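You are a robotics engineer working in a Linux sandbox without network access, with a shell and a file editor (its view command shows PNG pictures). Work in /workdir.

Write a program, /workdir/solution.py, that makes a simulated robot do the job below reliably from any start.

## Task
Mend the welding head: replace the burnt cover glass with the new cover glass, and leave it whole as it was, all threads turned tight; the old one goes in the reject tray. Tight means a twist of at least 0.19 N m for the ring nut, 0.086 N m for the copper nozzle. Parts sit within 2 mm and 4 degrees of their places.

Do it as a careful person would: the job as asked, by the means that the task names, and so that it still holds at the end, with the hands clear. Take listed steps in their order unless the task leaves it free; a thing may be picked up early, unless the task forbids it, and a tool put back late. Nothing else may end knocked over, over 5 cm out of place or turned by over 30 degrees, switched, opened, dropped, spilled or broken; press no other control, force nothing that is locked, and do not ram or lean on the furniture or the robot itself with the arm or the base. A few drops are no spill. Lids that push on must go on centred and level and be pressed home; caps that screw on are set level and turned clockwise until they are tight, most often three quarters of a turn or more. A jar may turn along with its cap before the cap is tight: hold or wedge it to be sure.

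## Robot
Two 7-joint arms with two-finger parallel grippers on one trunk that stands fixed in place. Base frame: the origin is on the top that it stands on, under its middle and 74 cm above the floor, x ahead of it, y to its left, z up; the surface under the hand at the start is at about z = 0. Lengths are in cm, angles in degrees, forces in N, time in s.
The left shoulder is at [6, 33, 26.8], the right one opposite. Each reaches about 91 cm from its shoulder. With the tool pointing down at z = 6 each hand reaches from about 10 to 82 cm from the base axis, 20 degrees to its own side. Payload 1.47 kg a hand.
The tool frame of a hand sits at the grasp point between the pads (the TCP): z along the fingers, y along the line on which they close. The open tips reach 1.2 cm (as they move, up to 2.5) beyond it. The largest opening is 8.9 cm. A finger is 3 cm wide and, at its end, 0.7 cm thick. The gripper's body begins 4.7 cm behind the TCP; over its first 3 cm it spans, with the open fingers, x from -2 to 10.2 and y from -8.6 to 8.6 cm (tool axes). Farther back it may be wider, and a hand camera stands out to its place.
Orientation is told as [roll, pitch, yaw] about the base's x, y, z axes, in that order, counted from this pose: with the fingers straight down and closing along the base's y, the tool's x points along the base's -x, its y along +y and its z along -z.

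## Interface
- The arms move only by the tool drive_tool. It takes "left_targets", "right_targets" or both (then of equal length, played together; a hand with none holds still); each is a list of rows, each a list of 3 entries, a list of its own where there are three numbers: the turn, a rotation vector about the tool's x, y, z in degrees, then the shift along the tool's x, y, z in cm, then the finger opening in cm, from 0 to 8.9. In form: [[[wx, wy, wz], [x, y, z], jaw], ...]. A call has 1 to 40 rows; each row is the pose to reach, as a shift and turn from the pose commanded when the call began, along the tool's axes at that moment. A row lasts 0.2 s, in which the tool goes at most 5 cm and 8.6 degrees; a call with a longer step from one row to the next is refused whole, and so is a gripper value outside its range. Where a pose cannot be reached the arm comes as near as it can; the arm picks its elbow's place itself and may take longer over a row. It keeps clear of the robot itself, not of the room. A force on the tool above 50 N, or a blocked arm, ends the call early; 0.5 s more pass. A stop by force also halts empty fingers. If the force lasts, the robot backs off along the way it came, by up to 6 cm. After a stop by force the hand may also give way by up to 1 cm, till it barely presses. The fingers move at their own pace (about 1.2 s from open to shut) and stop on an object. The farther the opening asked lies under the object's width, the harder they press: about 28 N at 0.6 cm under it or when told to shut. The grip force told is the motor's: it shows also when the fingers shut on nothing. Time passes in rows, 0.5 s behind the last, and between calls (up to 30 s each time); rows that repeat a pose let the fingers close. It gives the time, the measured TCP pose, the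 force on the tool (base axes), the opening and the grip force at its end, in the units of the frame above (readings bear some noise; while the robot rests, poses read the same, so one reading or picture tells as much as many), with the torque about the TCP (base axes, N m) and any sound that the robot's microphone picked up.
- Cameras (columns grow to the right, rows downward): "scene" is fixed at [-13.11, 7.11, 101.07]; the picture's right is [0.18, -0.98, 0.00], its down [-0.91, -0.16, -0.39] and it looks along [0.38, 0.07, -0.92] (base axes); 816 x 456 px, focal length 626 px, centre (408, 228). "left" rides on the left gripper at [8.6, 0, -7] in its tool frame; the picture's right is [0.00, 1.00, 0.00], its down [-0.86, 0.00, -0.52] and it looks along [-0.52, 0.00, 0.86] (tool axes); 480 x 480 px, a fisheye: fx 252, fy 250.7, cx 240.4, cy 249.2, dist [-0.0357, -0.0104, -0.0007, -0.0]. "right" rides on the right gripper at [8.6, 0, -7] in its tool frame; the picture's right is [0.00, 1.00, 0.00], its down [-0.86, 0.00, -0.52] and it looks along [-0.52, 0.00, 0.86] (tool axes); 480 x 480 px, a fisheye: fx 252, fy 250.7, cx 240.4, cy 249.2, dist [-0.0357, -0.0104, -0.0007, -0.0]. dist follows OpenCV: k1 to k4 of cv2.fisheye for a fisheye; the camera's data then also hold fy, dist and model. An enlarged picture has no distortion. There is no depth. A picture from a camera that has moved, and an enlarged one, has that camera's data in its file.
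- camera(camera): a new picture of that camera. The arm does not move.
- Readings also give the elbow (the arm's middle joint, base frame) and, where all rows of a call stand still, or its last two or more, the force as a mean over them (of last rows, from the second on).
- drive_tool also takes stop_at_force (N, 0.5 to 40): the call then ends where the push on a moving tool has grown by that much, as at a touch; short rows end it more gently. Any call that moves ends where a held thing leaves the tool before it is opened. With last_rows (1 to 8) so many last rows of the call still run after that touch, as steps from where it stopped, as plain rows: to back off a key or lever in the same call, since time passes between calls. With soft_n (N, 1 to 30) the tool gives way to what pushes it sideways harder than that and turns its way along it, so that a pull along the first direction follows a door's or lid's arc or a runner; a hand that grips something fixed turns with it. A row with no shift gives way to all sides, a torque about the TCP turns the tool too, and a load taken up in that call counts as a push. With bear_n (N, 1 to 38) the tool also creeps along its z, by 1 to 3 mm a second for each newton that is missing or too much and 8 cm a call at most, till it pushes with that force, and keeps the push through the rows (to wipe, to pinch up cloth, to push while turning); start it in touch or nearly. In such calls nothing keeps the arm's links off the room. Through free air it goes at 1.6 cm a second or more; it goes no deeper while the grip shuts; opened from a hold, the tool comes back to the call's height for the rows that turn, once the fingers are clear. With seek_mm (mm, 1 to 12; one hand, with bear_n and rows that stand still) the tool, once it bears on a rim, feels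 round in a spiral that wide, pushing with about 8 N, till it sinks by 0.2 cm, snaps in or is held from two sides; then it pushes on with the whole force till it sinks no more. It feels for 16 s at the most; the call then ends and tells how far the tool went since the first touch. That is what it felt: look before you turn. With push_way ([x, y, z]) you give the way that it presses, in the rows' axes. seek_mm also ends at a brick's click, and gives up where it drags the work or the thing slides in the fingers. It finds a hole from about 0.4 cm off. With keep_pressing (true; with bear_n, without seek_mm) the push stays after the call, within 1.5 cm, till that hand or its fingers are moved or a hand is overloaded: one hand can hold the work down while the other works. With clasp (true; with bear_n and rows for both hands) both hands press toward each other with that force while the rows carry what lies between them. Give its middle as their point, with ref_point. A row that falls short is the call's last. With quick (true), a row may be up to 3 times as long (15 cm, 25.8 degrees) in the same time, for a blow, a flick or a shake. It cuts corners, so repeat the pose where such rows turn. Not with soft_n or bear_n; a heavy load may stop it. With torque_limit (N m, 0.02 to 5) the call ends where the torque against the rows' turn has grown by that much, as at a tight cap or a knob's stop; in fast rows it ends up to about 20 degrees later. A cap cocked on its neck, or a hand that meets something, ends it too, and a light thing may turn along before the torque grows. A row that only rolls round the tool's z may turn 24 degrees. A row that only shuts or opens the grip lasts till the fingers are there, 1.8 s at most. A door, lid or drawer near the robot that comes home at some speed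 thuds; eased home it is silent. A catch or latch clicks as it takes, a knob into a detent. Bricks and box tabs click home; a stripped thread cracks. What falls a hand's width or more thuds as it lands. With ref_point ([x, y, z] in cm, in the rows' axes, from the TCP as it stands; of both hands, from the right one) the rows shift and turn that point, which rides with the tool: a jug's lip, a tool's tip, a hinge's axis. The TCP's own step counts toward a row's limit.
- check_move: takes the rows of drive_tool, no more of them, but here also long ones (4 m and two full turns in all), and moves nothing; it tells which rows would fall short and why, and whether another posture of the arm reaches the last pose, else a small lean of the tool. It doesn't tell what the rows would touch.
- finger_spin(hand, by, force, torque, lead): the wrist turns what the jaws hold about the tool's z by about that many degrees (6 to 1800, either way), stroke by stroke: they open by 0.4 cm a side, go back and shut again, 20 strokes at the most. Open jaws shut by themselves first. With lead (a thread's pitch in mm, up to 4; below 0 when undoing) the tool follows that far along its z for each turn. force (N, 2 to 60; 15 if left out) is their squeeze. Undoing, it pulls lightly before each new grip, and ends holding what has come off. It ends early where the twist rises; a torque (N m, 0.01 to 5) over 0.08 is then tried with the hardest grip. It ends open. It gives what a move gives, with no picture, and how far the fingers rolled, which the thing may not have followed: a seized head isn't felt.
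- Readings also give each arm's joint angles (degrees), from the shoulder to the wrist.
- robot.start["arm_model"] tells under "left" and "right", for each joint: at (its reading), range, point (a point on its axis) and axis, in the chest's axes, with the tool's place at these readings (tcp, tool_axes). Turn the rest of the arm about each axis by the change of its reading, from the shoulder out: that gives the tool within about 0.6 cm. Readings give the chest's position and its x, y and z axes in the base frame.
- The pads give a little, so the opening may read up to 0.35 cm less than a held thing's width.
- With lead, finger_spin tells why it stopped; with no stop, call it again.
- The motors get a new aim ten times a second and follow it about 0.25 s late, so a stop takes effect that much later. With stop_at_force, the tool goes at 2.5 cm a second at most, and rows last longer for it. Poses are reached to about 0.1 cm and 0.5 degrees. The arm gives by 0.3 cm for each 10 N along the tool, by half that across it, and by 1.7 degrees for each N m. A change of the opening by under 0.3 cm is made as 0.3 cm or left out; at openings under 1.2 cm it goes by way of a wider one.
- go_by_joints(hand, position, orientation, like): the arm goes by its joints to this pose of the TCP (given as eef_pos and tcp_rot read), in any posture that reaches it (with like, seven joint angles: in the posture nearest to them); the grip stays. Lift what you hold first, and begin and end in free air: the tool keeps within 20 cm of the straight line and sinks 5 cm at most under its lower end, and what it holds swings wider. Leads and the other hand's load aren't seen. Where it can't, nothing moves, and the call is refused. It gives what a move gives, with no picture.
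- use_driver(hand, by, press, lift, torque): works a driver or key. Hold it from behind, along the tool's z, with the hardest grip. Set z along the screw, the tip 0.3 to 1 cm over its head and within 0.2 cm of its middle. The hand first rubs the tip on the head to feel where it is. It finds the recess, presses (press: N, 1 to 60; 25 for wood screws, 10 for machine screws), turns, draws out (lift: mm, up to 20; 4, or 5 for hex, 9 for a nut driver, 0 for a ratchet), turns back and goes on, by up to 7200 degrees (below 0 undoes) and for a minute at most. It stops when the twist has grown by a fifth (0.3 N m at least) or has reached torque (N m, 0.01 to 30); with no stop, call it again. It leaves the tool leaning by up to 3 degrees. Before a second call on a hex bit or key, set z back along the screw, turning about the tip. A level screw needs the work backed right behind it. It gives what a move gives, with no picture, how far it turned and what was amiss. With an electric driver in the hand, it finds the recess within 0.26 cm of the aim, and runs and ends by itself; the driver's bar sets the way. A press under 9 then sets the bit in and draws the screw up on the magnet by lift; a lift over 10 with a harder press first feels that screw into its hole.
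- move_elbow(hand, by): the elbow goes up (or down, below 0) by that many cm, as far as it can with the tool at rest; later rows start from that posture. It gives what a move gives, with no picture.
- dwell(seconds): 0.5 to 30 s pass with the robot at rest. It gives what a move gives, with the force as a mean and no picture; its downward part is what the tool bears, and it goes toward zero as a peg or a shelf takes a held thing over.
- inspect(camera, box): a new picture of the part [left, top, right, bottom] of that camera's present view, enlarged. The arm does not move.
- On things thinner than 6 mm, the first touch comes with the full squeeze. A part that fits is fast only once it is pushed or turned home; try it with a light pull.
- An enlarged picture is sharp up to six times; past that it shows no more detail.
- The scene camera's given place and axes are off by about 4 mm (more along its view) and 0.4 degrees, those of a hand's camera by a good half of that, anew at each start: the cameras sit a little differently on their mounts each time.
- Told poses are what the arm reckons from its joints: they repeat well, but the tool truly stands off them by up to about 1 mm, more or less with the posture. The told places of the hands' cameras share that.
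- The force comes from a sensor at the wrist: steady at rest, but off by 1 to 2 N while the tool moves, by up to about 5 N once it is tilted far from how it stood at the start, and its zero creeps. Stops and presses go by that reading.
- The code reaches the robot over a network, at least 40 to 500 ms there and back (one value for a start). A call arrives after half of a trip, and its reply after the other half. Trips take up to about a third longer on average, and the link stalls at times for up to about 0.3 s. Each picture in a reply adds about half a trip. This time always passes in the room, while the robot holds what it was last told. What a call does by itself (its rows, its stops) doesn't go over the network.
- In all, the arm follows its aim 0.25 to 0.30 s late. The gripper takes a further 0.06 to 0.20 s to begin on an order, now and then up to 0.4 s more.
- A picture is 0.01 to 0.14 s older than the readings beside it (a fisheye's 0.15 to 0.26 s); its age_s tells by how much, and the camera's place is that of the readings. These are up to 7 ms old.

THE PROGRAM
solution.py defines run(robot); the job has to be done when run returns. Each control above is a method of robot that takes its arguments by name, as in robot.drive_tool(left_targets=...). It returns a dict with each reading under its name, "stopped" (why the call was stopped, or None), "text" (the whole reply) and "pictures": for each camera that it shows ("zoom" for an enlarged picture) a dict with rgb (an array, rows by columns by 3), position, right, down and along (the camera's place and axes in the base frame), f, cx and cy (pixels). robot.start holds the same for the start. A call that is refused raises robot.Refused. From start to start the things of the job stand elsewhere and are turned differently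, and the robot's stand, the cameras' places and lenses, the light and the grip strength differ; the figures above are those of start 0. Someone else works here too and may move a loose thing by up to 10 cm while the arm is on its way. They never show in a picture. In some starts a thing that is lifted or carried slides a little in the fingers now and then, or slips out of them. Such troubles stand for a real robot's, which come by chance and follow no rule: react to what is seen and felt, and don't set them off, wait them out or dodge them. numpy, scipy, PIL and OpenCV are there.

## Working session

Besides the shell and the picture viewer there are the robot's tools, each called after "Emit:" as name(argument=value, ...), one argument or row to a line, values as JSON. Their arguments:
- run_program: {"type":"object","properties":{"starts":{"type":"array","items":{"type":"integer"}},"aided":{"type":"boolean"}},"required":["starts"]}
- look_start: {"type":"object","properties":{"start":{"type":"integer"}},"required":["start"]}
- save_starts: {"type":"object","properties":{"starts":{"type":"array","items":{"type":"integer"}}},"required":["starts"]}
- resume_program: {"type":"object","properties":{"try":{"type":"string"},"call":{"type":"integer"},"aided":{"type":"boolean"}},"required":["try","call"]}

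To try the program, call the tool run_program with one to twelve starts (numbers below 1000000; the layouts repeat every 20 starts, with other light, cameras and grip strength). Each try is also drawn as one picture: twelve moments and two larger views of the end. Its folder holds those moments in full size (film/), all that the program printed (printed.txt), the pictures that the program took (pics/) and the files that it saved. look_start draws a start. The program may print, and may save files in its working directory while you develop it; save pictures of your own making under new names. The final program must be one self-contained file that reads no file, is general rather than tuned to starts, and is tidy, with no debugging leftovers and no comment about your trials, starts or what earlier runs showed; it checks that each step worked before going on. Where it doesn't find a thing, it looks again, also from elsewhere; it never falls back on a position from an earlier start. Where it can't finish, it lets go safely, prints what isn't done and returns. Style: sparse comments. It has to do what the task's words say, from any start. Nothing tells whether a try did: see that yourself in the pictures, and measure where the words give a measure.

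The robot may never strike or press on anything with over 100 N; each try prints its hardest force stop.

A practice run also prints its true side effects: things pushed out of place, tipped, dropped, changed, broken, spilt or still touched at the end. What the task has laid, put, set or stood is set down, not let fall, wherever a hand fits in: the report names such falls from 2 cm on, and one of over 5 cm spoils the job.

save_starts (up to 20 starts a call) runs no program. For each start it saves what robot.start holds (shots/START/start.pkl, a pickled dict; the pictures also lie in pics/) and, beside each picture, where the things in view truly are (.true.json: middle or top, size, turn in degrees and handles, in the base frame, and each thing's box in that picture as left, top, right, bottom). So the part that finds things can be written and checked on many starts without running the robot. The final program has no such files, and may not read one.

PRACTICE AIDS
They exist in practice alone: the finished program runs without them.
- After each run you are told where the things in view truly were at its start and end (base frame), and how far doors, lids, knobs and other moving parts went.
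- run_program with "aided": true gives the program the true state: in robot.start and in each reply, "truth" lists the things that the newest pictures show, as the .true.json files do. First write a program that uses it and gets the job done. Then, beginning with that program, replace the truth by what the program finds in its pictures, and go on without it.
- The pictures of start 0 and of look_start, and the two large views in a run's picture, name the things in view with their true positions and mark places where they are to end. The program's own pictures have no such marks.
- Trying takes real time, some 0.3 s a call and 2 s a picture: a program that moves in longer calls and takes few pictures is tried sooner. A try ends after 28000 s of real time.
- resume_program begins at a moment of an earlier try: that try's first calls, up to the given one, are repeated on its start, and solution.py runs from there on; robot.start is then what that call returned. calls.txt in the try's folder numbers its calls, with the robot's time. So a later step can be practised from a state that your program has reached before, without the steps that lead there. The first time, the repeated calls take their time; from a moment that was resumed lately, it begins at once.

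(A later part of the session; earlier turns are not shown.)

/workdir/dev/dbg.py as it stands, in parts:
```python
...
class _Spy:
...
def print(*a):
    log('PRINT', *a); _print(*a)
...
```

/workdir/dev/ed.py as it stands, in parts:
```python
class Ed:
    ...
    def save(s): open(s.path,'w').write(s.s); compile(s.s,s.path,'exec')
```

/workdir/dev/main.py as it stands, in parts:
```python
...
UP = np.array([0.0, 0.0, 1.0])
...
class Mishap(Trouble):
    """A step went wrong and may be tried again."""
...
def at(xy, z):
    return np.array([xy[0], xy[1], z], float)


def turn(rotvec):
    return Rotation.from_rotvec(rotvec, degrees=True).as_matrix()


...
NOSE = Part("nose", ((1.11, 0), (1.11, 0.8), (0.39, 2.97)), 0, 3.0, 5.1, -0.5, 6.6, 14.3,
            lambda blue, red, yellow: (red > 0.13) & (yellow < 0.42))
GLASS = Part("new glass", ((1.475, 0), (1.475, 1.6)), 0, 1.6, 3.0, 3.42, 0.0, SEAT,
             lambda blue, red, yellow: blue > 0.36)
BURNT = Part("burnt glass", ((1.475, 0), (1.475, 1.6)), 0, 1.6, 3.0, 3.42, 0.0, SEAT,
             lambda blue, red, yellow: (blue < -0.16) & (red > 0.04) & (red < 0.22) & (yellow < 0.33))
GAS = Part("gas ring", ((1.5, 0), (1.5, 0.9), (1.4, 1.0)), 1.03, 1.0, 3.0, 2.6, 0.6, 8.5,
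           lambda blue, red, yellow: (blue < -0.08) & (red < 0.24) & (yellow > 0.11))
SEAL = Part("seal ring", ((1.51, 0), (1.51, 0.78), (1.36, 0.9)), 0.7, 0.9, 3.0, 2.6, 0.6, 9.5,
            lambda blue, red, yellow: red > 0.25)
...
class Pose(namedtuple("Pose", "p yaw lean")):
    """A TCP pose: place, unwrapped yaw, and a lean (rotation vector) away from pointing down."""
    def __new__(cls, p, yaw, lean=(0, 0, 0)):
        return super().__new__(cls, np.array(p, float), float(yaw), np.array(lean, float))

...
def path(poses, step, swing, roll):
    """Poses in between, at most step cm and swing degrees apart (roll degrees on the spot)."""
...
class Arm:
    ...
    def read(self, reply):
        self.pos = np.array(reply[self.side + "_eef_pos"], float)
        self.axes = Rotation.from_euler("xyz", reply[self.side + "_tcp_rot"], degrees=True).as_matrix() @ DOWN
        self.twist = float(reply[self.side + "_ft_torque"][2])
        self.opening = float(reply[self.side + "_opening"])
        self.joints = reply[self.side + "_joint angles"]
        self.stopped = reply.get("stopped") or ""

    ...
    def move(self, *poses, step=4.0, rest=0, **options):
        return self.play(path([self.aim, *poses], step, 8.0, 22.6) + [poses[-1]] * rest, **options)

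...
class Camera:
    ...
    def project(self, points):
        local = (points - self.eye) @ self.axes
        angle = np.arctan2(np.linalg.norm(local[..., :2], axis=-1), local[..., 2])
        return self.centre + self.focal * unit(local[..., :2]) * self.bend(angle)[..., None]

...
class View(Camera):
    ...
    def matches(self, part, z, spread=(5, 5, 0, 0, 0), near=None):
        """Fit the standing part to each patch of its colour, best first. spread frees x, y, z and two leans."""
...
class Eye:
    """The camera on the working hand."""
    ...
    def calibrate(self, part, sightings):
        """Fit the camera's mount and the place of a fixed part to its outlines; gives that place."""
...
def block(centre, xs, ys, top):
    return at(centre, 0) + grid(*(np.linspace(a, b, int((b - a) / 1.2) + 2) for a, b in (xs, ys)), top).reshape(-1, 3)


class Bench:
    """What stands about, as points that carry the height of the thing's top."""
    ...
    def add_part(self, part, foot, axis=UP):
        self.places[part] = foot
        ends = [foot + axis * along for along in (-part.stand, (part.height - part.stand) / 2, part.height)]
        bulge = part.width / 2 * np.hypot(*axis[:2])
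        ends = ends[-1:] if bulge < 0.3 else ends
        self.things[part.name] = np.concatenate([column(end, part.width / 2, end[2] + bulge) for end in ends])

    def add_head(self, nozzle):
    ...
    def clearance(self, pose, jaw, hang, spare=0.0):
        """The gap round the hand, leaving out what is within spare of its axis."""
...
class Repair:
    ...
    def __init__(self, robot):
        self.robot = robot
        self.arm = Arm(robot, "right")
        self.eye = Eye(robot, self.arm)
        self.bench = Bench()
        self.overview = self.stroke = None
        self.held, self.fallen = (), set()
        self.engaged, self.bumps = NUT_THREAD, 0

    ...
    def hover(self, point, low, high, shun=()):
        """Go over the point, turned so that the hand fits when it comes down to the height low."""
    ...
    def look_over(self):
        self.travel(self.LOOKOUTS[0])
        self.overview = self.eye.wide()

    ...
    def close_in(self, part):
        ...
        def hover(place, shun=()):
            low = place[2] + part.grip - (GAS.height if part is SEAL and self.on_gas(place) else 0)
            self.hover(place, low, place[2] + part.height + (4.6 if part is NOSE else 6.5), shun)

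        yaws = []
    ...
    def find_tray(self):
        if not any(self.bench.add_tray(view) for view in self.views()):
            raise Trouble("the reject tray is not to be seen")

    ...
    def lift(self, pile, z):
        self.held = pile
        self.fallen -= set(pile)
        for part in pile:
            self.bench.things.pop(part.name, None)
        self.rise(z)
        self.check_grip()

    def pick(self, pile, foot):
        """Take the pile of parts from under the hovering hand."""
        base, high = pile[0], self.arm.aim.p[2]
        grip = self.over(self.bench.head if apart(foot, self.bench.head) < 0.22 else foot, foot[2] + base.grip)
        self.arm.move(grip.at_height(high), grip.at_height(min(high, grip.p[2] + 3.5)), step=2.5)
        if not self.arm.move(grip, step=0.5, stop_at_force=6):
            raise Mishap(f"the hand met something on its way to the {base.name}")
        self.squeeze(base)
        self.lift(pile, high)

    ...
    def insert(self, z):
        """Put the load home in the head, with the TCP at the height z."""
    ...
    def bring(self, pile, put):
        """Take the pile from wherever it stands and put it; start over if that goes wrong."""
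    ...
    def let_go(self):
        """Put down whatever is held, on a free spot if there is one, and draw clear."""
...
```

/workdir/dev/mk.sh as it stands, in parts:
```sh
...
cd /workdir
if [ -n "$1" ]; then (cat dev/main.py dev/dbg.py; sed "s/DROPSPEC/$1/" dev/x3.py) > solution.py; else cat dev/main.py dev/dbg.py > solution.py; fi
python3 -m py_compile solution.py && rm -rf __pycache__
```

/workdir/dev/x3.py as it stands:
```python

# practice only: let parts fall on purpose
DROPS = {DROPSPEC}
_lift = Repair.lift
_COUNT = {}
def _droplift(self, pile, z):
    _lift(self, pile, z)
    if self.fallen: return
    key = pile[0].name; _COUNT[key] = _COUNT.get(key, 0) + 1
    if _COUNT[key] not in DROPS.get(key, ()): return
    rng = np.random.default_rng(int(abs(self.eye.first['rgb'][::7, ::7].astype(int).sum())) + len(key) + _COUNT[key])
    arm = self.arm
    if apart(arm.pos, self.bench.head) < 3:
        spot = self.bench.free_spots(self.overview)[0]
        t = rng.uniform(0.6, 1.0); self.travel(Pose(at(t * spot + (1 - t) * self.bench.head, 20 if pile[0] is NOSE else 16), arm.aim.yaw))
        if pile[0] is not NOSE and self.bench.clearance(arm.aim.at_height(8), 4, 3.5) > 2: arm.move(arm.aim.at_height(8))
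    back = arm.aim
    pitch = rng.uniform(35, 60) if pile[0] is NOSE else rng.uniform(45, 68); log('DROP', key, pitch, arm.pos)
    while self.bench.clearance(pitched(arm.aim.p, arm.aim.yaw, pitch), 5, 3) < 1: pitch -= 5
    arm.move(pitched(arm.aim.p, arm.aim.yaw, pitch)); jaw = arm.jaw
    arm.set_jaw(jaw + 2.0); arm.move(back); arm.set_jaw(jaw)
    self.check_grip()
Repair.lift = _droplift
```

View /workdir/v.png

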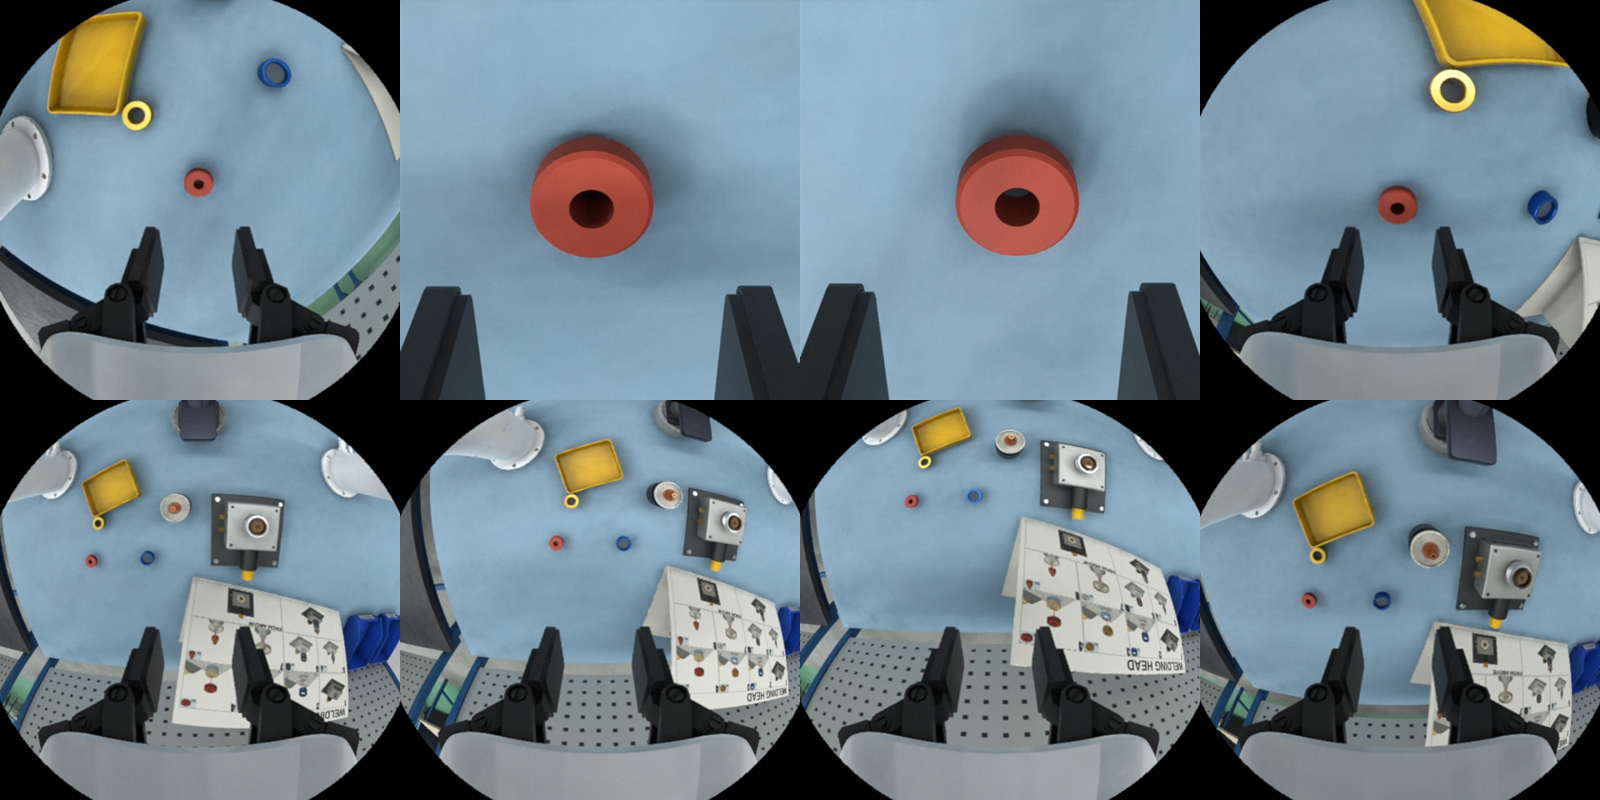

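```bash
cd /workdir; sed -n 20,75p runs/057_start43/log.txt | grep -i "tray\|head" | cut -c1-200 | head; grep -n "add_tray\|tray" runs/057_start43/log.txt | head -12 | cut -c1-200; cat > /tmp/t43.py <<'E'
import sys; sys.path.insert(0,'/workdir/dev')
from main import *
b=Bench(); b.add_head(np.array([27,10,14.3]))
for p in (BURNT,GAS,SEAL,NOSE): b.things.pop(p.name)
b.add_part(NOSE,np.array([18.8,-8,6.6]))
b.add_part(BURNT,np.array([14,3.5,0.4]))
b.tray,b.tray_axes=at((14,3.5),.4),turn(UP*126)
rim = block((0, 0), (-5.6, 5.6), (-4.6, 4.6), 2.5)
b.things["tray"] = rim[(abs(rim[:, :2]) > (5.5, 4.5)).any(1)] @ b.tray_axes.T + at(b.tray, 0)
pt=np.array([23.11,.5,0]); b.add_part(GLASS,pt)
al=dict(b.things)
for yaw in range(-285,53,15):
    g={}
    for k,v in al.items():
        if k=='new glass': continue
        b.things={k:v}
        g[k]=b.clearance(Pose(at(pt,3.42),yaw),5.0,0,spare=2.8)
    k=min(g,key=g.get); gap=g[k]
    print(yaw,k,round(gap,2),round(400*max(0,.8-gap)+60*max(0,2-gap)+abs(yaw)), {a:round(c,1) for a,c in g.items() if c<1})
E
python3 /tmp/t43.py; cat runs/057_start50/pics/182_right.json | head -c 600
```

```text
< sight_head  = True
> find_tray ()
12:        * reject tray [13.9, 3.6, 1.3] tilt 0 yaw 126.0
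27:> find_tray ()
442:> find_tray ()
451:        * reject tray [14.0, 3.6, 1.3] tilt 0 yaw 126.0
514:        * reject tray [14.0, 3.5, 1.3] tilt 0 yaw 126.0
570:        * reject tray [14.1, 3.5, 1.3] tilt 0 yaw 126.0
574:        * reject tray [14.0, 3.5, 1.3] tilt 0 yaw 126.0
600:        * reject tray [14.1, 3.5, 1.3] tilt 0 yaw 126.0
631:PRINT Stopped: the new glass could not be put in its place. Not done: fit the new glass; put the rings back; screw the nose on tight; see that the burnt glass is still in the tray
-285 nose -1.48 1406 {'head': np.float64(0.9), 'nose': np.float64(-1.5), 'tray': np.float64(-0.2)}
-270 nose -0.74 1050 {'head': np.float64(0.5), 'nose': np.float64(-0.7), 'tray': np.float64(-0.3)}
-255 tray -0.24 804 {'head': np.float64(0.1), 'nose': np.float64(0.7), 'tray': np.float64(-0.2)}
-240 nose -0.32 827 {'head': np.float64(-0.1), 'nose': np.float64(-0.3), 'tray': np.float64(0.3)}
-225 head -0.64 960 {'head': np.float64(-0.6), 'nose': np.float64(0.0), 'tray': np.float64(0.9)}
-210 head -0.56 906 {'head': np.float64(-0.6), 'nose': np.float64(0.3), 'tray': np.float64(0.9)}
-195 head -0.48 856 {'head': np.float64(-0.5), 'nose': np.float64(0.1), 'tray': np.float64(0.9)}
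-180 head -0.48 841 {'head': np.float64(-0.5), 'nose': np.float64(-0.2), 'tray': np.float64(0.9)}
-165 head -0.48 826 {'head': np.float64(-0.5), 'nose': np.float64(0.1), 'tray': np.float64(0.6)}
-150 tray -0.12 646 {'head': np.float64(-0.1), 'tray': np.float64(-0.1)}
-135 head -0.78 934 {'head': np.float64(-0.8), 'tray': np.float64(-0.1)}
-120 head -0.78 919 {'head': np.float64(-0.8), 'tray': np.float64(-0.4)}
-105 head -0.78 904 {'head': np.float64(-0.8), 'tray': np.float64(-0.2)}
-90 head -0.78 889 {'head': np.float64(-0.8), 'tray': np.float64(-0.3)}
-75 head -0.61 795 {'head': np.float64(-0.6), 'nose': np.float64(0.7), 'tray': np.float64(-0.2)}
-60 nose -0.32 647 {'head': np.float64(-0.1), 'nose': np.float64(-0.3), 'tray': np.float64(0.3)}
-45 head -0.64 780 {'head': np.float64(-0.6), 'nose': np.float64(0.0), 'tray': np.float64(0.9)}
-30 head -0.56 726 {'head': np.float64(-0.6), 'nose': np.float64(0.3), 'tray': np.float64(0.9)}
-15 head -0.48 676 {'head': np.float64(-0.5), 'nose': np.float64(0.1), 'tray': np.float64(0.9)}
0 head -0.48 661 {'head': np.float64(-0.5), 'nose': np.float64(-0.2), 'tray': np.float64(0.9)}
15 head -0.48 676 {'head': np.float64(-0.5), 'nose': np.float64(0.1), 'tray': np.float64(0.6)}
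30 tray -0.12 526 {'head': np.float64(0.1), 'nose': np.float64(0.2), 'tray': np.float64(-0.1)}
45 nose -1.48 1166 {'head': np.float64(0.2), 'nose': np.float64(-1.5), 'tray': np.float64(-0.1)}
{"position": [16.42, 0.01, 42.95], "right": [-0.0014, 1.0, 0.0023], "down": [0.8536, -0.0, 0.521], "along": [0.521, 0.0027, -0.8536], "f": 252.0, "cx": 240.4, "cy": 249.2, "fy": 250.7, "dist": [-0.0357, -0.0104, -0.0007, -0.0], "model": "fisheye", "age_s": 0.233}
```

```bash
cd /workdir; cat > /tmp/t50.py <<'E'
import sys,json; sys.path.insert(0,'/workdir/dev')
from main import *
from PIL import Image
def load(f):
    p=json.load(open(f+'.json')); p={k:(np.array(v) if isinstance(v,list) and k!='dist' else v) for k,v in p.items()}
    p['rgb']=np.array(Image.open(f+'.png').convert('RGB')); return p
def bal(run):
    f=load(f'runs/{run}/pics/000_right'); palm=np.median(f["rgb"][430:460,180:300].reshape(-1,3),axis=0)+1
    return (palm[1]/palm).astype(np.float32)
tiles=[]
for run,fs in (('057_start50',['178_right','182_right','196_right']),('058_start178',['191_zoom','167_zoom'])):
  for f in fs:
    v=View(load(f'runs/{run}/pics/{f}'),np.zeros(6),bal(run))
    if 'right' in f:
        c=v.project(np.array([20.9,-21.2,1.])).astype(int); h=50
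        sl=np.s_[max(0,c[1]-h):c[1]+h,max(0,c[0]-h):c[0]+h]
    else: sl=np.s_[:,:]
    a=cv2.resize(v.picture['rgb'][sl],(300,300),interpolation=cv2.INTER_NEAREST)
    y=cv2.resize(np.clip(v.tints[2][sl]*255,0,255).astype(np.uint8),(300,300),interpolation=cv2.INTER_NEAREST)
    y=cv2.applyColorMap(y,cv2.COLORMAP_JET)[...,::-1]
    tiles.append(np.vstack([a,y]))
Image.fromarray(np.hstack(tiles)).save('v.png')
E
python3 /tmp/t50.py
```

```text
(no output)
```

View /workdir/v.png

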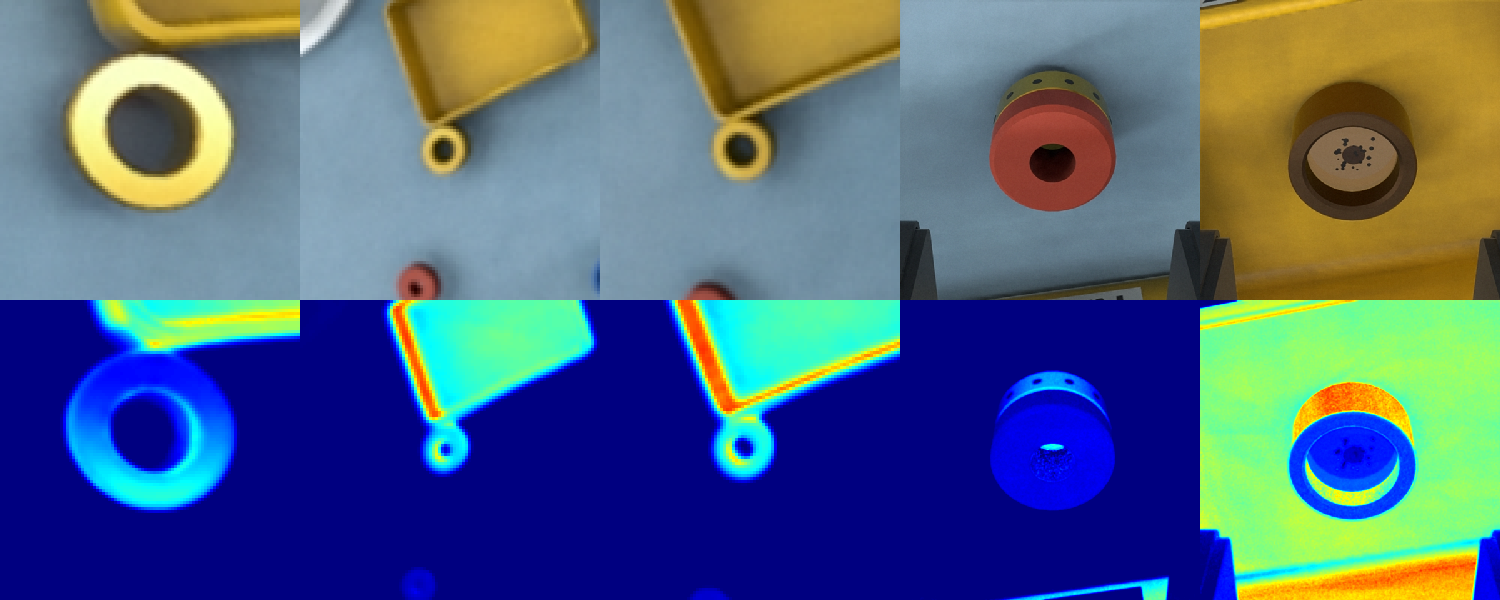

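```bash
cd /workdir; python3 - <<'E'
s=open('dev/main.py').read()
def rep(a,b):
    global s
    assert s.count(a)==1,(a,s.count(a)); s=s.replace(a,b)
rep("self.held, self.fallen = (), set()\n","self.held, self.fallen, self.blocked = (), set(), []\n")
rep("""            self.hover(place, low, place[2] + part.height + (4.6 if part is NOSE else 6.5), shun)
""","""            self.hover(place, low, place[2] + part.height + (4.6 if part is NOSE else 6.5), [*shun, *self.blocked])
""")
rep("""        self.held = pile
        self.fallen -= set(pile)
""","""        self.held, self.blocked = pile, []
        self.fallen -= set(pile)
""")
rep("""        if not self.arm.move(grip, step=0.5, stop_at_force=6):
            raise Mishap(f"the hand met something on its way to the {base.name}")
""","""        if not self.arm.move(grip, step=0.5, stop_at_force=6):
            self.blocked.append(grip.yaw)
            raise Mishap(f"the hand met something on its way to the {base.name}")
""")
open('dev/main.py','w').write(s)
E
diff dev/main_v7.py dev/main.py; awk 'length>120' dev/main.py | wc -l; python3 -m pyflakes dev/main.py 2>&1 | head; sed -n 476,487p runs/057_start43/log.txt | cut -c1-160; sed -n 278,292p runs/057_start43/calls.txt; head -40 dev/dbg.py; cat dev/mk.sh
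```

```text
564c564
<         self.held, self.fallen = (), set()
---
>         self.held, self.fallen, self.blocked = (), set(), []
732c732
<             self.hover(place, low, place[2] + part.height + (4.6 if part is NOSE else 6.5), shun)
---
>             self.hover(place, low, place[2] + part.height + (4.6 if part is NOSE else 6.5), [*shun, *self.blocked])
914c914
<         self.held = pile
---
>         self.held, self.blocked = pile, []
926a927
>             self.blocked.append(grip.yaw)
0
python3.13: No module named pyflakes
        * new cover glass [32.3, -8.2, 5.5] tilt 0 yaw -51.0
DROP new glass 60.18934059900219 [32.34 -8.24  8.06]
    [273] t=578.5 n=8 p=[32.34, -8.19, 8.07] rpy=[0.3, 60.2, -44.8] F=[0.6, -0.2, -1.0] T=0.01 o=2.96 g=16.4 J=[40, 22, -26, 131, 56, 84, -159] 
        * new cover glass [30.7, -6.6, 6.8] tilt 60 yaw -56.0
    [274] t=580.0 n=1 p=[32.35, -8.21, 8.05] rpy=[0.1, 60.0, -44.9] F=[0.9, 0.0, -0.8] T=0.04 o=4.32 g=0.1 J=[40, 22, -26, 131, 56, 84, -159] 
        * new cover glass [23.1, 0.5, 0.8] tilt 180 yaw -3.0
    [275] t=582.6 n=8 p=[32.32, -8.22, 8.02] rpy=[0.2, 0.1, -45.2] F=[0.3, -0.3, -0.8] T=0.0 o=4.32 g=0.0 J=[57, -5, -14, 150, -2, 34, -90] 
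    [276] t=584.1 n=1 p=[32.29, -8.18, 8.03] rpy=[0.1, 0.2, -45.0] F=[0.3, -0.2, -0.4] T=-0.01 o=2.32 g=0.0 J=[57, -5, -14, 150, -2, 35, -90] 
> lose ((new glass))
PRINT Trying again: the new glass slipped out of the fingers
> back_off (new glass)
    [277] t=585.6 n=1 p=[32.29, -8.18, 8.02] rpy=[0.1, 0.2, -45.0] F=[0.2, -0.1, -0.6] T=0.0 o=4.2 g=0.0 J=[57, -5, -14, 150, -2, 35, -90] 
278 587.3 s drive_tool
279 587.7 s camera
280 588.3 s check_move
281 596.8 s drive_tool
282 597.1 s inspect
283 597.9 s check_move
284 605.4 s drive_tool
285 605.8 s inspect
286 606.5 s check_move
287 616.9 s drive_tool
288 618.0 s drive_tool
289 620.1 s drive_tool
290 622.2 s drive_tool
291 622.6 s camera
292 623.2 s check_move


# ================================================================ dev logging
import pickle, time as _time
_LOG = open('log.txt', 'w'); _STATE = {'truth': {}, 'clock': 0, 'n': 0}; _SHOTS = []
def log(*a):
    _LOG.write(" ".join(map(str, a)) + "\n"); _LOG.flush()
def _fmt(v):
    if isinstance(v, Part): return v.name
    if isinstance(v, View): return 'view'
    if isinstance(v, Match): return f'Match({np.round(v.foot,2)}, lean {np.round(v.lean[:2],1)}, misfit {v.misfit:.3f})'
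    if isinstance(v, Pose): return f'Pose({np.round(v.p,2)},{v.yaw:.0f})'
    if isinstance(v, np.ndarray): return str(np.round(v, 2))
    if isinstance(v, (tuple, list)): return '(' + ', '.join(_fmt(x) for x in v[:8]) + ')'
    if isinstance(v, float): return f'{v:.2f}'
    return getattr(v,'__name__',str(v)[:60])
class _Spy:
    def __init__(s, robot): s._r = robot; s.start = robot.start; s.Refused = robot.Refused; s._see(robot.start)
    def _see(s, r):
        _STATE['clock'] = r.get('clock', _STATE['clock'])
        for t in r.get('truth') or []:
            if 'centre' in t and t['name'] not in ('leaflet', 'bench bin'):
                new = (t['centre'], t['tilt'], t['yaw']); old = _STATE['truth'].get(t['name'])
                if old is None or np.abs(np.subtract(old[0], new[0])).max() > 0.01 or old[1] != new[1] or (t['name'] == 'ring nut' and old[2] != new[2] and _STATE.get('fine')):
                    log('        *', t['name'], t['centre'], 'tilt', t['tilt'], 'yaw', t['yaw']); _STATE['truth'][t['name']] = new
    def __getattr__(s, name):
        def call(**kw):
            _STATE['n'] += 1
            r = getattr(s._r, name)(**kw); k = 'left' if 'left_targets' in kw else 'right'
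            ex = ' / '.join(l for l in r['text'].split('\n') if not l.startswith(('left_', 'right_', 'chest', 'clock', 'head pan', 'truth')) and 'joints allow' not in l)
            if name == 'drive_tool':
                log(f"    [{_STATE['n']}] t={r['clock']} n={len(kw[k+'_targets'])} p={r[k+'_eef_pos']} rpy={r[k+'_tcp_rot']} F={r[k+'_force']} T={r[k+'_ft_torque'][2]} o={r[k+'_opening']} g={r[k+'_grasp_force']} J={[round(j) for j in r[k+'_joint angles']]}", ex[:170])
            elif name == 'check_move':
                if 'fall short' in r['text']: log(f"    [{_STATE['n']}] check:", ex[:150])
            else:
                log(f"    [{_STATE['n']}] {name}", ex[:60] + str(r.get('left_joint angles')) if name not in ('camera', 'inspect') else '')
            s._see(r)
            return r
        return call
def _wrap(cls, name, enter=True):
#!/bin/sh
# mk.sh [dropspec]
cd /workdir
if [ -n "$1" ]; then (cat dev/main.py dev/dbg.py; sed "s/DROPSPEC/$1/" dev/x3.py) > solution.py; else cat dev/main.py dev/dbg.py > solution.py; fi
python3 -m py_compile solution.py && rm -rf __pycache__
```

```bash
cd /workdir; cp dev/main.py dev/main_v8.py; cat > /tmp/cal.py <<'E'
import sys,json,glob; sys.path.insert(0,'/workdir/dev')
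from main import *
from PIL import Image
def load(f):
    p=json.load(open(f+'.json')); p={k:(np.array(v) if isinstance(v,list) and k!='dist' else v) for k,v in p.items()}
    p['rgb']=np.array(Image.open(f+'.png').convert('RGB')); return p
run='057_start43'
f=load(f'runs/{run}/pics/000_right'); palm=np.median(f["rgb"][430:460,180:300].reshape(-1,3),axis=0)+1
bal=(palm[1]/palm).astype(np.float32)
seen=[]
for z in sorted(glob.glob(f'runs/{run}/pics/*_zoom.png'))[:3]:
    v=View(load(z[:-4]),np.zeros(6),bal); seen.append((v,v.matches(NOSE,NOSE.home)[0]))
e=Eye.__new__(Eye); head=e.calibrate(NOSE,seen)
open('dev/x43.py','w').write(f'''
def run(robot):
    r = Repair(_Spy(robot))
    r.eye.mount = np.array({e.mount.tolist()}); r.eye.balance = np.array({bal.tolist()}, np.float32)
    b = r.bench
    b.add_head(np.array({head.tolist()}))
    b.add_part(NOSE, np.array([18.8, -8.0, 6.6])); b.add_part(BURNT, np.array([14, 3.5, 0.4]))
    b.add_part(GAS, np.array([45, -18, 0.6])); b.add_part(SEAL, np.array([45, -18, 1.6]))
    b.places[GLASS] = np.array([32.3, -8.2, 0]); r.fallen.add(GLASS)
    b.things["leaflet"] = block((53.7, 14), (-7, 7), (-16, 16), 20)
    r.look_over(); r.find_tray()
    try:
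        r.bring((GLASS,), r.fit); print("fitted")
    except Trouble as t:
        print("Stopped", t); r.let_go()
''')
print(head,e.mount)
E
python3 /tmp/cal.py; tail -22 dev/dbg.py | cut -c1-200; cat dev/main.py dev/dbg.py dev/x43.py > solution.py; python3 -m py_compile solution.py; rm -rf __pycache__
```

```text
[27.02466808  9.9476923  14.3       ] [ 0.02484451 -0.10114088  0.01261435 -0.00033453  0.13411508  0.07416285]
    out = _anyhow(part, *a); log('      anyhow', part.name, f'{out[0]:.3f}', _fmt(out[1:])); return out
_matches = View.matches
def _logmatches(self, part, z, *a, **k):
    out = _matches(self, part, z, *a, **k)
    if a: log('      matches', part.name, _fmt(out[:1]))
    return out
View.matches = _logmatches
_print = print
def print(*a):
    log('PRINT', *a); _print(*a)
_init = Repair.__init__
def _loginit(self, robot): _STATE['job'] = self; _init(self, robot)
Repair.__init__ = _loginit
_run = run
def run(robot):
    _run(_Spy(robot)); print('t', _STATE['clock'], 'calls', _STATE['n'])
_plan0 = Repair.plan
def _logplan(self, goal, *then):
    out = _plan0(self, goal, *then)
    if out is None: log('      noplan', _fmt(goal))
    return out
Repair.plan = _logplan
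```

Emit:
resume_program(
  try="057_start43",
  call=279,
)

```text
start 43: the program ran to its end; ended at 678 s after 40 calls; force stops 0; side effects: none; picture: runs/059_start43/film.png
truly, at the start (base frame, cm): new cover glass middle [32.3, -8.3, 0.8], turned -50.0 degrees; nose cone middle [27.0, 10.0, 11.4], turned -90.0 degrees; spatter shield middle [27.0, 10.0, 13.9], turned -90.0 degrees; ring nut middle [27.0, 10.0, 9.0], turned -90.0 degrees; copper nozzle middle [27.0, 10.0, 15.8], turned -90.0 degrees; reject tray top [13.9, 3.6, 0.4], turned 126.0 degrees; leaflet middle [53.7, 14.1, 13.3], turned -103.0 degrees
truly, at the end (base frame, cm): new cover glass middle [27.0, 10.0, 7.7], turned 57.0 degrees; gas ring middle [45.0, -17.9, 0.8], turned -173.0 degrees; seal ring middle [32.2, -20.6, 0.8], turned 18.0 degrees; nose cone middle [18.8, -8.0, 3.8], turned -89.0 degrees; spatter shield middle [18.8, -8.0, 6.3], turned -89.0 degrees; ring nut middle [18.9, -8.0, 2.3], turned -124.0 degrees; copper nozzle middle [18.8, -8.0, 8.1], turned -89.0 degrees; burnt cover glass middle [14.0, 3.4, 1.2], turned 120.0 degrees; reject tray top [14.0, 3.6, 0.4], turned 126.0 degrees; reject tray middle [14.0, 3.6, 1.3], turned 126.0 degrees; leaflet middle [53.7, 14.1, 13.3], turned -103.0 degrees
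Trying again: the hand met something on its way to the new glass
fitted
```

```bash
cd /workdir; cp dev/main.py solution.py; python3 -m py_compile solution.py && rm -rf __pycache__; grep -c "truth\|open(\|_Spy" solution.py
```

```text
0
```

Emit:
run_program(
  starts=[170,171,172,173,175,176,177,179,180,183,186,194],
)

```text
start 170: the program ran to its end; ended at 555 s after 405 calls; force stops 0; side effects: none; picture: runs/060_start170/film.png
truly, at the start (base frame, cm): new cover glass middle [29.9, -11.0, 0.8], turned -23.0 degrees; nose cone middle [22.0, 10.0, 11.4], turned -90.0 degrees; spatter shield middle [22.0, 10.0, 13.9], turned -90.0 degrees; ring nut middle [22.0, 10.0, 9.0], turned -90.0 degrees; copper nozzle middle [22.0, 10.0, 15.8], turned -90.0 degrees; reject tray top [13.7, -17.8, 0.4], turned -72.0 degrees; leaflet middle [48.5, 17.2, 13.3], turned -103.0 degrees; reject tray middle [13.7, -17.8, 1.3], turned -72.0 degrees
truly, at the end (base frame, cm): new cover glass middle [22.0, 10.0, 7.7], turned -28.0 degrees; nose cone middle [22.0, 10.0, 11.4], turned -90.0 degrees; spatter shield middle [22.0, 10.0, 13.9], turned -90.0 degrees; ring nut middle [22.0, 10.0, 9.0], turned -116.0 degrees; copper nozzle middle [22.0, 10.0, 15.8], turned -90.0 degrees; burnt cover glass middle [13.6, -17.8, 1.2], turned -90.0 degrees; reject tray top [13.7, -17.8, 0.4], turned -72.0 degrees; leaflet middle [48.5, 17.2, 13.3], turned -103.0 degrees; reject tray middle [13.7, -17.8, 1.3], turned -72.0 degrees
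Trying again: the gas ring slipped out of the fingers
The cover glass is replaced and the ring nut is tight.

start 171: the program ran to its end; ended at 342 s after 225 calls; force stops 0; side effects: none; picture: runs/060_start171/film.png
truly, at the start (base frame, cm): new cover glass middle [29.4, -2.0, 0.8], turned 177.0 degrees; nose cone middle [27.0, 10.0, 11.4], turned -90.0 degrees; spatter shield middle [27.0, 10.0, 13.9], turned -90.0 degrees; ring nut middle [27.0, 10.0, 9.0], turned -90.0 degrees; copper nozzle middle [27.0, 10.0, 15.8], turned -90.0 degrees; reject tray top [17.9, -12.7, 0.4], turned 73.0 degrees; leaflet middle [51.3, 10.5, 13.3], turned -102.0 degrees
truly, at the end (base frame, cm): new cover glass middle [27.0, 10.0, 7.7], turned -137.0 degrees; nose cone middle [27.0, 10.0, 11.4], turned -89.0 degrees; spatter shield middle [27.0, 10.0, 13.9], turned -89.0 degrees; ring nut middle [27.0, 10.0, 9.0], turned -115.0 degrees; copper nozzle middle [27.0, 10.0, 15.8], turned -89.0 degrees; burnt cover glass middle [18.0, -12.6, 1.2], turned -91.0 degrees; reject tray top [17.9, -12.7, 0.4], turned 73.0 degrees; reject tray middle [17.9, -12.7, 1.3], turned 73.0 degrees; leaflet middle [51.3, 10.5, 13.3], turned -102.0 degrees
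The cover glass is replaced and the ring nut is tight.

start 172: the program ran to its end; ended at 274 s after 220 calls; force stops 0; side effects: none; picture: runs/060_start172/film.png
truly, at the start (base frame, cm): new cover glass middle [17.3, 15.8, 0.8], turned -164.0 degrees; nose cone middle [27.0, 25.0, 11.4], turned -90.0 degrees; spatter shield middle [27.0, 25.0, 13.9], turned -90.0 degrees; ring nut middle [27.0, 25.0, 9.0], turned -90.0 degrees; copper nozzle middle [27.0, 25.0, 15.8], turned -90.0 degrees; reject tray top [29.9, 3.6, 0.4], turned 62.0 degrees; leaflet middle [52.8, 21.3, 13.3], turned -79.0 degrees; reject tray middle [29.9, 3.6, 1.3], turned 62.0 degrees
truly, at the end (base frame, cm): new cover glass middle [27.0, 25.0, 7.7], turned -165.0 degrees; nose cone middle [27.0, 25.0, 11.4], turned -90.0 degrees; spatter shield middle [27.0, 25.0, 13.9], turned -90.0 degrees; ring nut middle [27.0, 25.0, 9.0], turned -115.0 degrees; copper nozzle middle [27.0, 25.0, 15.8], turned -90.0 degrees; burnt cover glass middle [30.0, 3.4, 1.2], turned -106.0 degrees; reject tray top [29.9, 3.6, 0.4], turned 62.0 degrees; reject tray middle [29.9, 3.6, 1.3], turned 62.0 degrees; leaflet middle [52.8, 21.3, 13.3], turned -79.0 degrees
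The cover glass is replaced and the ring nut is tight.

start 173: the program ran to its end; ended at 351 s after 219 calls; force stops 0; side effects: none; picture: runs/060_start173/film.png
truly, at the start (base frame, cm): new cover glass middle [23.2, 10.2, 0.8], turned -129.0 degrees; nose cone middle [27.0, 20.0, 11.4], turned -90.0 degrees; spatter shield middle [27.0, 20.0, 13.9], turned -90.0 degrees; ring nut middle [27.0, 20.0, 9.0], turned -90.0 degrees; copper nozzle middle [27.0, 20.0, 15.8], turned -90.0 degrees; reject tray top [31.9, -1.4, 0.4], turned -116.0 degrees; leaflet middle [51.4, 11.7, 13.3], turned -85.0 degrees; reject tray middle [31.9, -1.4, 1.3], turned -116.0 degrees
truly, at the end (base frame, cm): new cover glass middle [27.0, 20.0, 7.7], turned -159.0 degrees; nose cone middle [27.0, 20.0, 11.4], turned -91.0 degrees; spatter shield middle [27.0, 20.0, 13.9], turned -91.0 degrees; ring nut middle [27.0, 20.0, 9.0], turned -117.0 degrees; copper nozzle middle [27.0, 20.0, 15.8], turned -91.0 degrees; burnt cover glass middle [32.0, -1.3, 1.2], turned -120.0 degrees; reject tray top [31.9, -1.4, 0.4], turned -116.0 degrees; reject tray middle [31.9, -1.4, 1.3], turned -116.0 degrees; leaflet middle [51.4, 11.7, 13.3], turned -85.0 degrees
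The cover glass is replaced and the ring nut is tight.

start 175: the program ran to its end; ended at 375 s after 225 calls; force stops 0; side effects: none; picture: runs/060_start175/film.png
truly, at the start (base frame, cm): new cover glass middle [15.2, -8.7, 0.8], turned -114.0 degrees; nose cone middle [27.0, 10.0, 11.4], turned -90.0 degrees; spatter shield middle [27.0, 10.0, 13.9], turned -90.0 degrees; ring nut middle [27.0, 10.0, 9.0], turned -90.0 degrees; copper nozzle middle [27.0, 10.0, 15.8], turned -90.0 degrees; reject tray top [30.2, -9.7, 0.4], turned 36.0 degrees; leaflet middle [56.7, 9.0, 13.3], turned -88.0 degrees; reject tray middle [30.2, -9.7, 1.3], turned 36.0 degrees
truly, at the end (base frame, cm): new cover glass middle [27.0, 10.0, 7.7], turned -107.0 degrees; nose cone middle [27.0, 10.0, 11.4], turned -92.0 degrees; spatter shield middle [27.0, 10.0, 13.9], turned -92.0 degrees; ring nut middle [27.0, 10.0, 9.0], turned -118.0 degrees; copper nozzle middle [27.0, 10.0, 15.8], turned -92.0 degrees; burnt cover glass middle [30.4, -9.7, 1.2], turned -91.0 degrees; reject tray top [30.3, -9.7, 0.4], turned 36.0 degrees; reject tray middle [30.3, -9.7, 1.3], turned 36.0 degrees; leaflet middle [56.7, 9.0, 13.3], turned -88.0 degrees
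The cover glass is replaced and the ring nut is tight.

start 176: the program ran to its end; ended at 352 s after 225 calls; force stops 0; side effects: none; picture: runs/060_start176/film.png
truly, at the start (base frame, cm): new cover glass middle [16.0, -10.6, 0.8], turned 113.0 degrees; nose cone middle [32.0, 15.0, 11.4], turned -90.0 degrees; spatter shield middle [32.0, 15.0, 13.9], turned -90.0 degrees; ring nut middle [32.0, 15.0, 9.0], turned -90.0 degrees; copper nozzle middle [32.0, 15.0, 15.8], turned -90.0 degrees; reject tray top [37.0, -3.9, 0.4], turned -125.0 degrees; leaflet middle [58.8, 12.4, 13.3], turned -91.0 degrees; reject tray middle [37.0, -3.9, 1.3], turned -125.0 degrees
truly, at the end (base frame, cm): new cover glass middle [32.0, 15.0, 7.7], turned 110.0 degrees; nose cone middle [32.0, 15.0, 11.4], turned -89.0 degrees; spatter shield middle [32.0, 15.0, 13.9], turned -89.0 degrees; ring nut middle [32.0, 15.0, 9.0], turned -116.0 degrees; copper nozzle middle [32.0, 15.0, 15.8], turned -89.0 degrees; burnt cover glass middle [37.3, -3.8, 1.2], turned -90.0 degrees; reject tray top [37.0, -3.9, 0.4], turned -125.0 degrees; reject tray middle [37.0, -3.9, 1.3], turned -125.0 degrees; leaflet middle [58.8, 12.4, 13.3], turned -91.0 degrees
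The cover glass is replaced and the ring nut is tight.

start 177: the program ran to its end; ended at 332 s after 220 calls; force stops 0; side effects: none; picture: runs/060_start177/film.png
truly, at the start (base frame, cm): new cover glass middle [18.1, 5.2, 0.8], turned -49.0 degrees; nose cone middle [22.0, 20.0, 11.4], turned -90.0 degrees; spatter shield middle [22.0, 20.0, 13.9], turned -90.0 degrees; ring nut middle [22.0, 20.0, 9.0], turned -90.0 degrees; copper nozzle middle [22.0, 20.0, 15.8], turned -90.0 degrees; reject tray top [24.4, -9.4, 0.4], turned 125.0 degrees; leaflet middle [44.4, 29.9, 13.3], turned -81.0 degrees; reject tray middle [24.4, -9.4, 1.3], turned 125.0 degrees
truly, at the end (base frame, cm): new cover glass middle [22.0, 20.0, 7.7], turned -53.0 degrees; nose cone middle [22.1, 20.0, 11.4], turned -106.0 degrees; spatter shield middle [22.1, 20.0, 13.9], turned -106.0 degrees; ring nut middle [22.0, 20.0, 9.0], turned -135.0 degrees; copper nozzle middle [22.1, 20.0, 15.8], turned -106.0 degrees; burnt cover glass middle [24.4, -9.4, 1.2], turned -91.0 degrees; reject tray top [24.4, -9.4, 0.4], turned 125.0 degrees; reject tray middle [24.4, -9.4, 1.3], turned 125.0 degrees; leaflet middle [44.4, 29.9, 13.3], turned -81.0 degrees
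The cover glass is replaced and the ring nut is tight.

start 179: the program ran to its end; ended at 328 s after 228 calls; force stops 0; side effects: none; picture: runs/060_start179/film.png
truly, at the start (base frame, cm): new cover glass middle [37.2, -2.9, 0.8], turned -74.0 degrees; nose cone middle [32.0, 20.0, 11.4], turned -90.0 degrees; spatter shield middle [32.0, 20.0, 13.9], turned -90.0 degrees; ring nut middle [32.0, 20.0, 9.0], turned -90.0 degrees; copper nozzle middle [32.0, 20.0, 15.8], turned -90.0 degrees; reject tray top [38.6, -13.3, 0.4], turned -97.0 degrees; leaflet middle [54.8, 23.2, 13.3], turned -100.0 degrees; reject tray middle [38.6, -13.3, 1.3], turned -97.0 degrees
truly, at the end (base frame, cm): new cover glass middle [32.0, 20.0, 7.7], turned 14.0 degrees; nose cone middle [32.0, 20.0, 11.4], turned -92.0 degrees; spatter shield middle [32.0, 20.0, 13.9], turned -92.0 degrees; ring nut middle [32.0, 20.0, 9.0], turned -116.0 degrees; copper nozzle middle [32.0, 20.0, 15.8], turned -92.0 degrees; burnt cover glass middle [38.4, -13.4, 1.2], turned -91.0 degrees; reject tray top [38.6, -13.3, 0.4], turned -97.0 degrees; reject tray middle [38.6, -13.3, 1.3], turned -97.0 degrees
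The cover glass is replaced and the ring nut is tight.

start 180: the program ran to its end; ended at 318 s after 221 calls; force stops 0; side effects: none; picture: runs/060_start180/film.png
truly, at the start (base frame, cm): new cover glass middle [27.6, -2.0, 0.8], turned -42.0 degrees; nose cone middle [22.0, 20.0, 11.4], turned -90.0 degrees; spatter shield middle [22.0, 20.0, 13.9], turned -90.0 degrees; ring nut middle [22.0, 20.0, 9.0], turned -90.0 degrees; copper nozzle middle [22.0, 20.0, 15.8], turned -90.0 degrees; reject tray top [16.8, -1.2, 0.4], turned -73.0 degrees; bench bin middle [53.0, 62.0, 4.3], turned -90.0 degrees; leaflet middle [44.4, 20.9, 13.3], turned -82.0 degrees; bench bin middle [53.0, 78.0, 4.3], turned -93.0 degrees
truly, at the end (base frame, cm): new cover glass middle [22.0, 20.0, 7.7], turned -43.0 degrees; nose cone middle [22.0, 20.0, 11.4], turned -90.0 degrees; spatter shield middle [22.0, 20.0, 13.9], turned -90.0 degrees; ring nut middle [22.0, 20.0, 9.0], turned -117.0 degrees; copper nozzle middle [22.0, 20.0, 15.8], turned -90.0 degrees; burnt cover glass middle [16.8, -1.0, 1.2], turned -45.0 degrees; reject tray top [16.8, -1.2, 0.4], turned -73.0 degrees; reject tray middle [16.8, -1.2, 1.3], turned -73.0 degrees; leaflet middle [44.4, 20.9, 13.3], turned -82.0 degrees
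The cover glass is replaced and the ring nut is tight.

start 183: the program ran to its end; ended at 329 s after 226 calls; force stops 0; side effects: none; picture: runs/060_start183/film.png
truly, at the start (base frame, cm): new cover glass middle [32.3, -8.3, 0.8], turned -50.0 degrees; nose cone middle [27.0, 10.0, 11.4], turned -90.0 degrees; spatter shield middle [27.0, 10.0, 13.9], turned -90.0 degrees; ring nut middle [27.0, 10.0, 9.0], turned -90.0 degrees; copper nozzle middle [27.0, 10.0, 15.8], turned -90.0 degrees; reject tray top [13.9, 3.6, 0.4], turned 126.0 degrees; leaflet middle [53.7, 14.1, 13.3], turned -103.0 degrees
truly, at the end (base frame, cm): new cover glass middle [27.0, 10.0, 7.7], turned -13.0 degrees; nose cone middle [27.1, 10.0, 11.4], turned -90.0 degrees; spatter shield middle [27.1, 10.0, 13.9], turned -90.0 degrees; ring nut middle [27.0, 10.0, 9.0], turned -115.0 degrees; copper nozzle middle [27.1, 10.0, 15.8], turned -90.0 degrees; burnt cover glass middle [14.2, 3.9, 1.2], turned 120.0 degrees; reject tray top [14.0, 3.6, 0.4], turned 126.0 degrees; reject tray middle [14.0, 3.6, 1.3], turned 126.0 degrees; leaflet middle [53.7, 14.1, 13.3], turned -103.0 degrees
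The cover glass is replaced and the ring nut is tight.

start 186: the program ran to its end; ended at 326 s after 221 calls; force stops 0; side effects: none; picture: runs/060_start186/film.png
truly, at the start (base frame, cm): new cover glass middle [32.1, -13.7, 0.8], turned -53.0 degrees; nose cone middle [27.0, 10.0, 11.4], turned -90.0 degrees; spatter shield middle [27.0, 10.0, 13.9], turned -90.0 degrees; ring nut middle [27.0, 10.0, 9.0], turned -90.0 degrees; copper nozzle middle [27.0, 10.0, 15.8], turned -90.0 degrees; reject tray top [17.9, -12.1, 0.4], turned -80.0 degrees; leaflet middle [51.9, 5.0, 13.3], turned -100.0 degrees; reject tray middle [17.9, -12.1, 1.3], turned -80.0 degrees
truly, at the end (base frame, cm): new cover glass middle [27.0, 10.0, 7.7], turned -43.0 degrees; nose cone middle [27.1, 10.0, 11.4], turned -91.0 degrees; spatter shield middle [27.1, 10.0, 13.9], turned -91.0 degrees; ring nut middle [27.0, 10.0, 9.0], turned -117.0 degrees; copper nozzle middle [27.1, 10.0, 15.8], turned -91.0 degrees; burnt cover glass middle [18.0, -12.2, 1.2], turned -90.0 degrees; reject tray top [17.9, -12.1, 0.4], turned -80.0 degrees; reject tray middle [17.9, -12.1, 1.3], turned -80.0 degrees; leaflet middle [51.9, 5.0, 13.3], turned -100.0 degrees
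The cover glass is replaced and the ring nut is tight.

start 194: the program ran to its end; ended at 417 s after 358 calls; force stops 0; side effects: none; picture: runs/060_start194/film.png
truly, at the start (base frame, cm): new cover glass middle [4.6, 10.3, 0.8], turned 76.0 degrees; nose cone middle [12.0, 20.0, 11.4], turned -90.0 degrees; spatter shield middle [12.0, 20.0, 13.9], turned -90.0 degrees; ring nut middle [12.0, 20.0, 9.0], turned -90.0 degrees; copper nozzle middle [12.0, 20.0, 15.8], turned -90.0 degrees; reject tray top [12.6, 0.5, 0.4], turned -90.0 degrees; bench bin middle [43.0, 62.0, 4.3], turned -90.0 degrees; leaflet middle [38.3, 17.9, 13.3], turned -94.0 degrees; bench bin middle [43.0, 78.0, 4.3], turned -93.0 degrees
truly, at the end (base frame, cm): nose cone middle [11.9, 20.0, 11.4], turned -105.0 degrees; spatter shield middle [11.9, 20.0, 13.9], turned -105.0 degrees; ring nut middle [12.0, 20.0, 9.0], turned -143.0 degrees; copper nozzle middle [11.9, 20.0, 15.8], turned -105.0 degrees; burnt cover glass middle [12.8, 0.7, 1.2], turned 74.0 degrees; reject tray top [12.6, 0.5, 0.4], turned -90.0 degrees; reject tray middle [12.6, 0.5, 1.3], turned -90.0 degrees; leaflet middle [38.3, 17.9, 13.3], turned -94.0 degrees
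The cover glass is replaced and the ring nut is tight.
```

```bash
cd /workdir; python3 - <<'E'
from PIL import Image, ImageDraw
import glob
rows=[]
for run,n in (('060_start194',8),('060_start170',16)):
    fs=sorted(glob.glob(f'runs/{run}/pics/*_zoom.png'))[-n:]
    rows+=[fs[i:i+8] for i in range(0,n,8)]
W=Image.new('RGB',(8*200,len(rows)*200))
for j,r in enumerate(rows):
    for i,f in enumerate(r):
        im=Image.open(f).convert('RGB').resize((200,200)); ImageDraw.Draw(im).text((3,3),f[14:17]+' '+f[-12:-9],fill=(255,0,255))
        W.paste(im,(i*200,j*200))
W.save('v.png')
E
```

```text
(no output)
```

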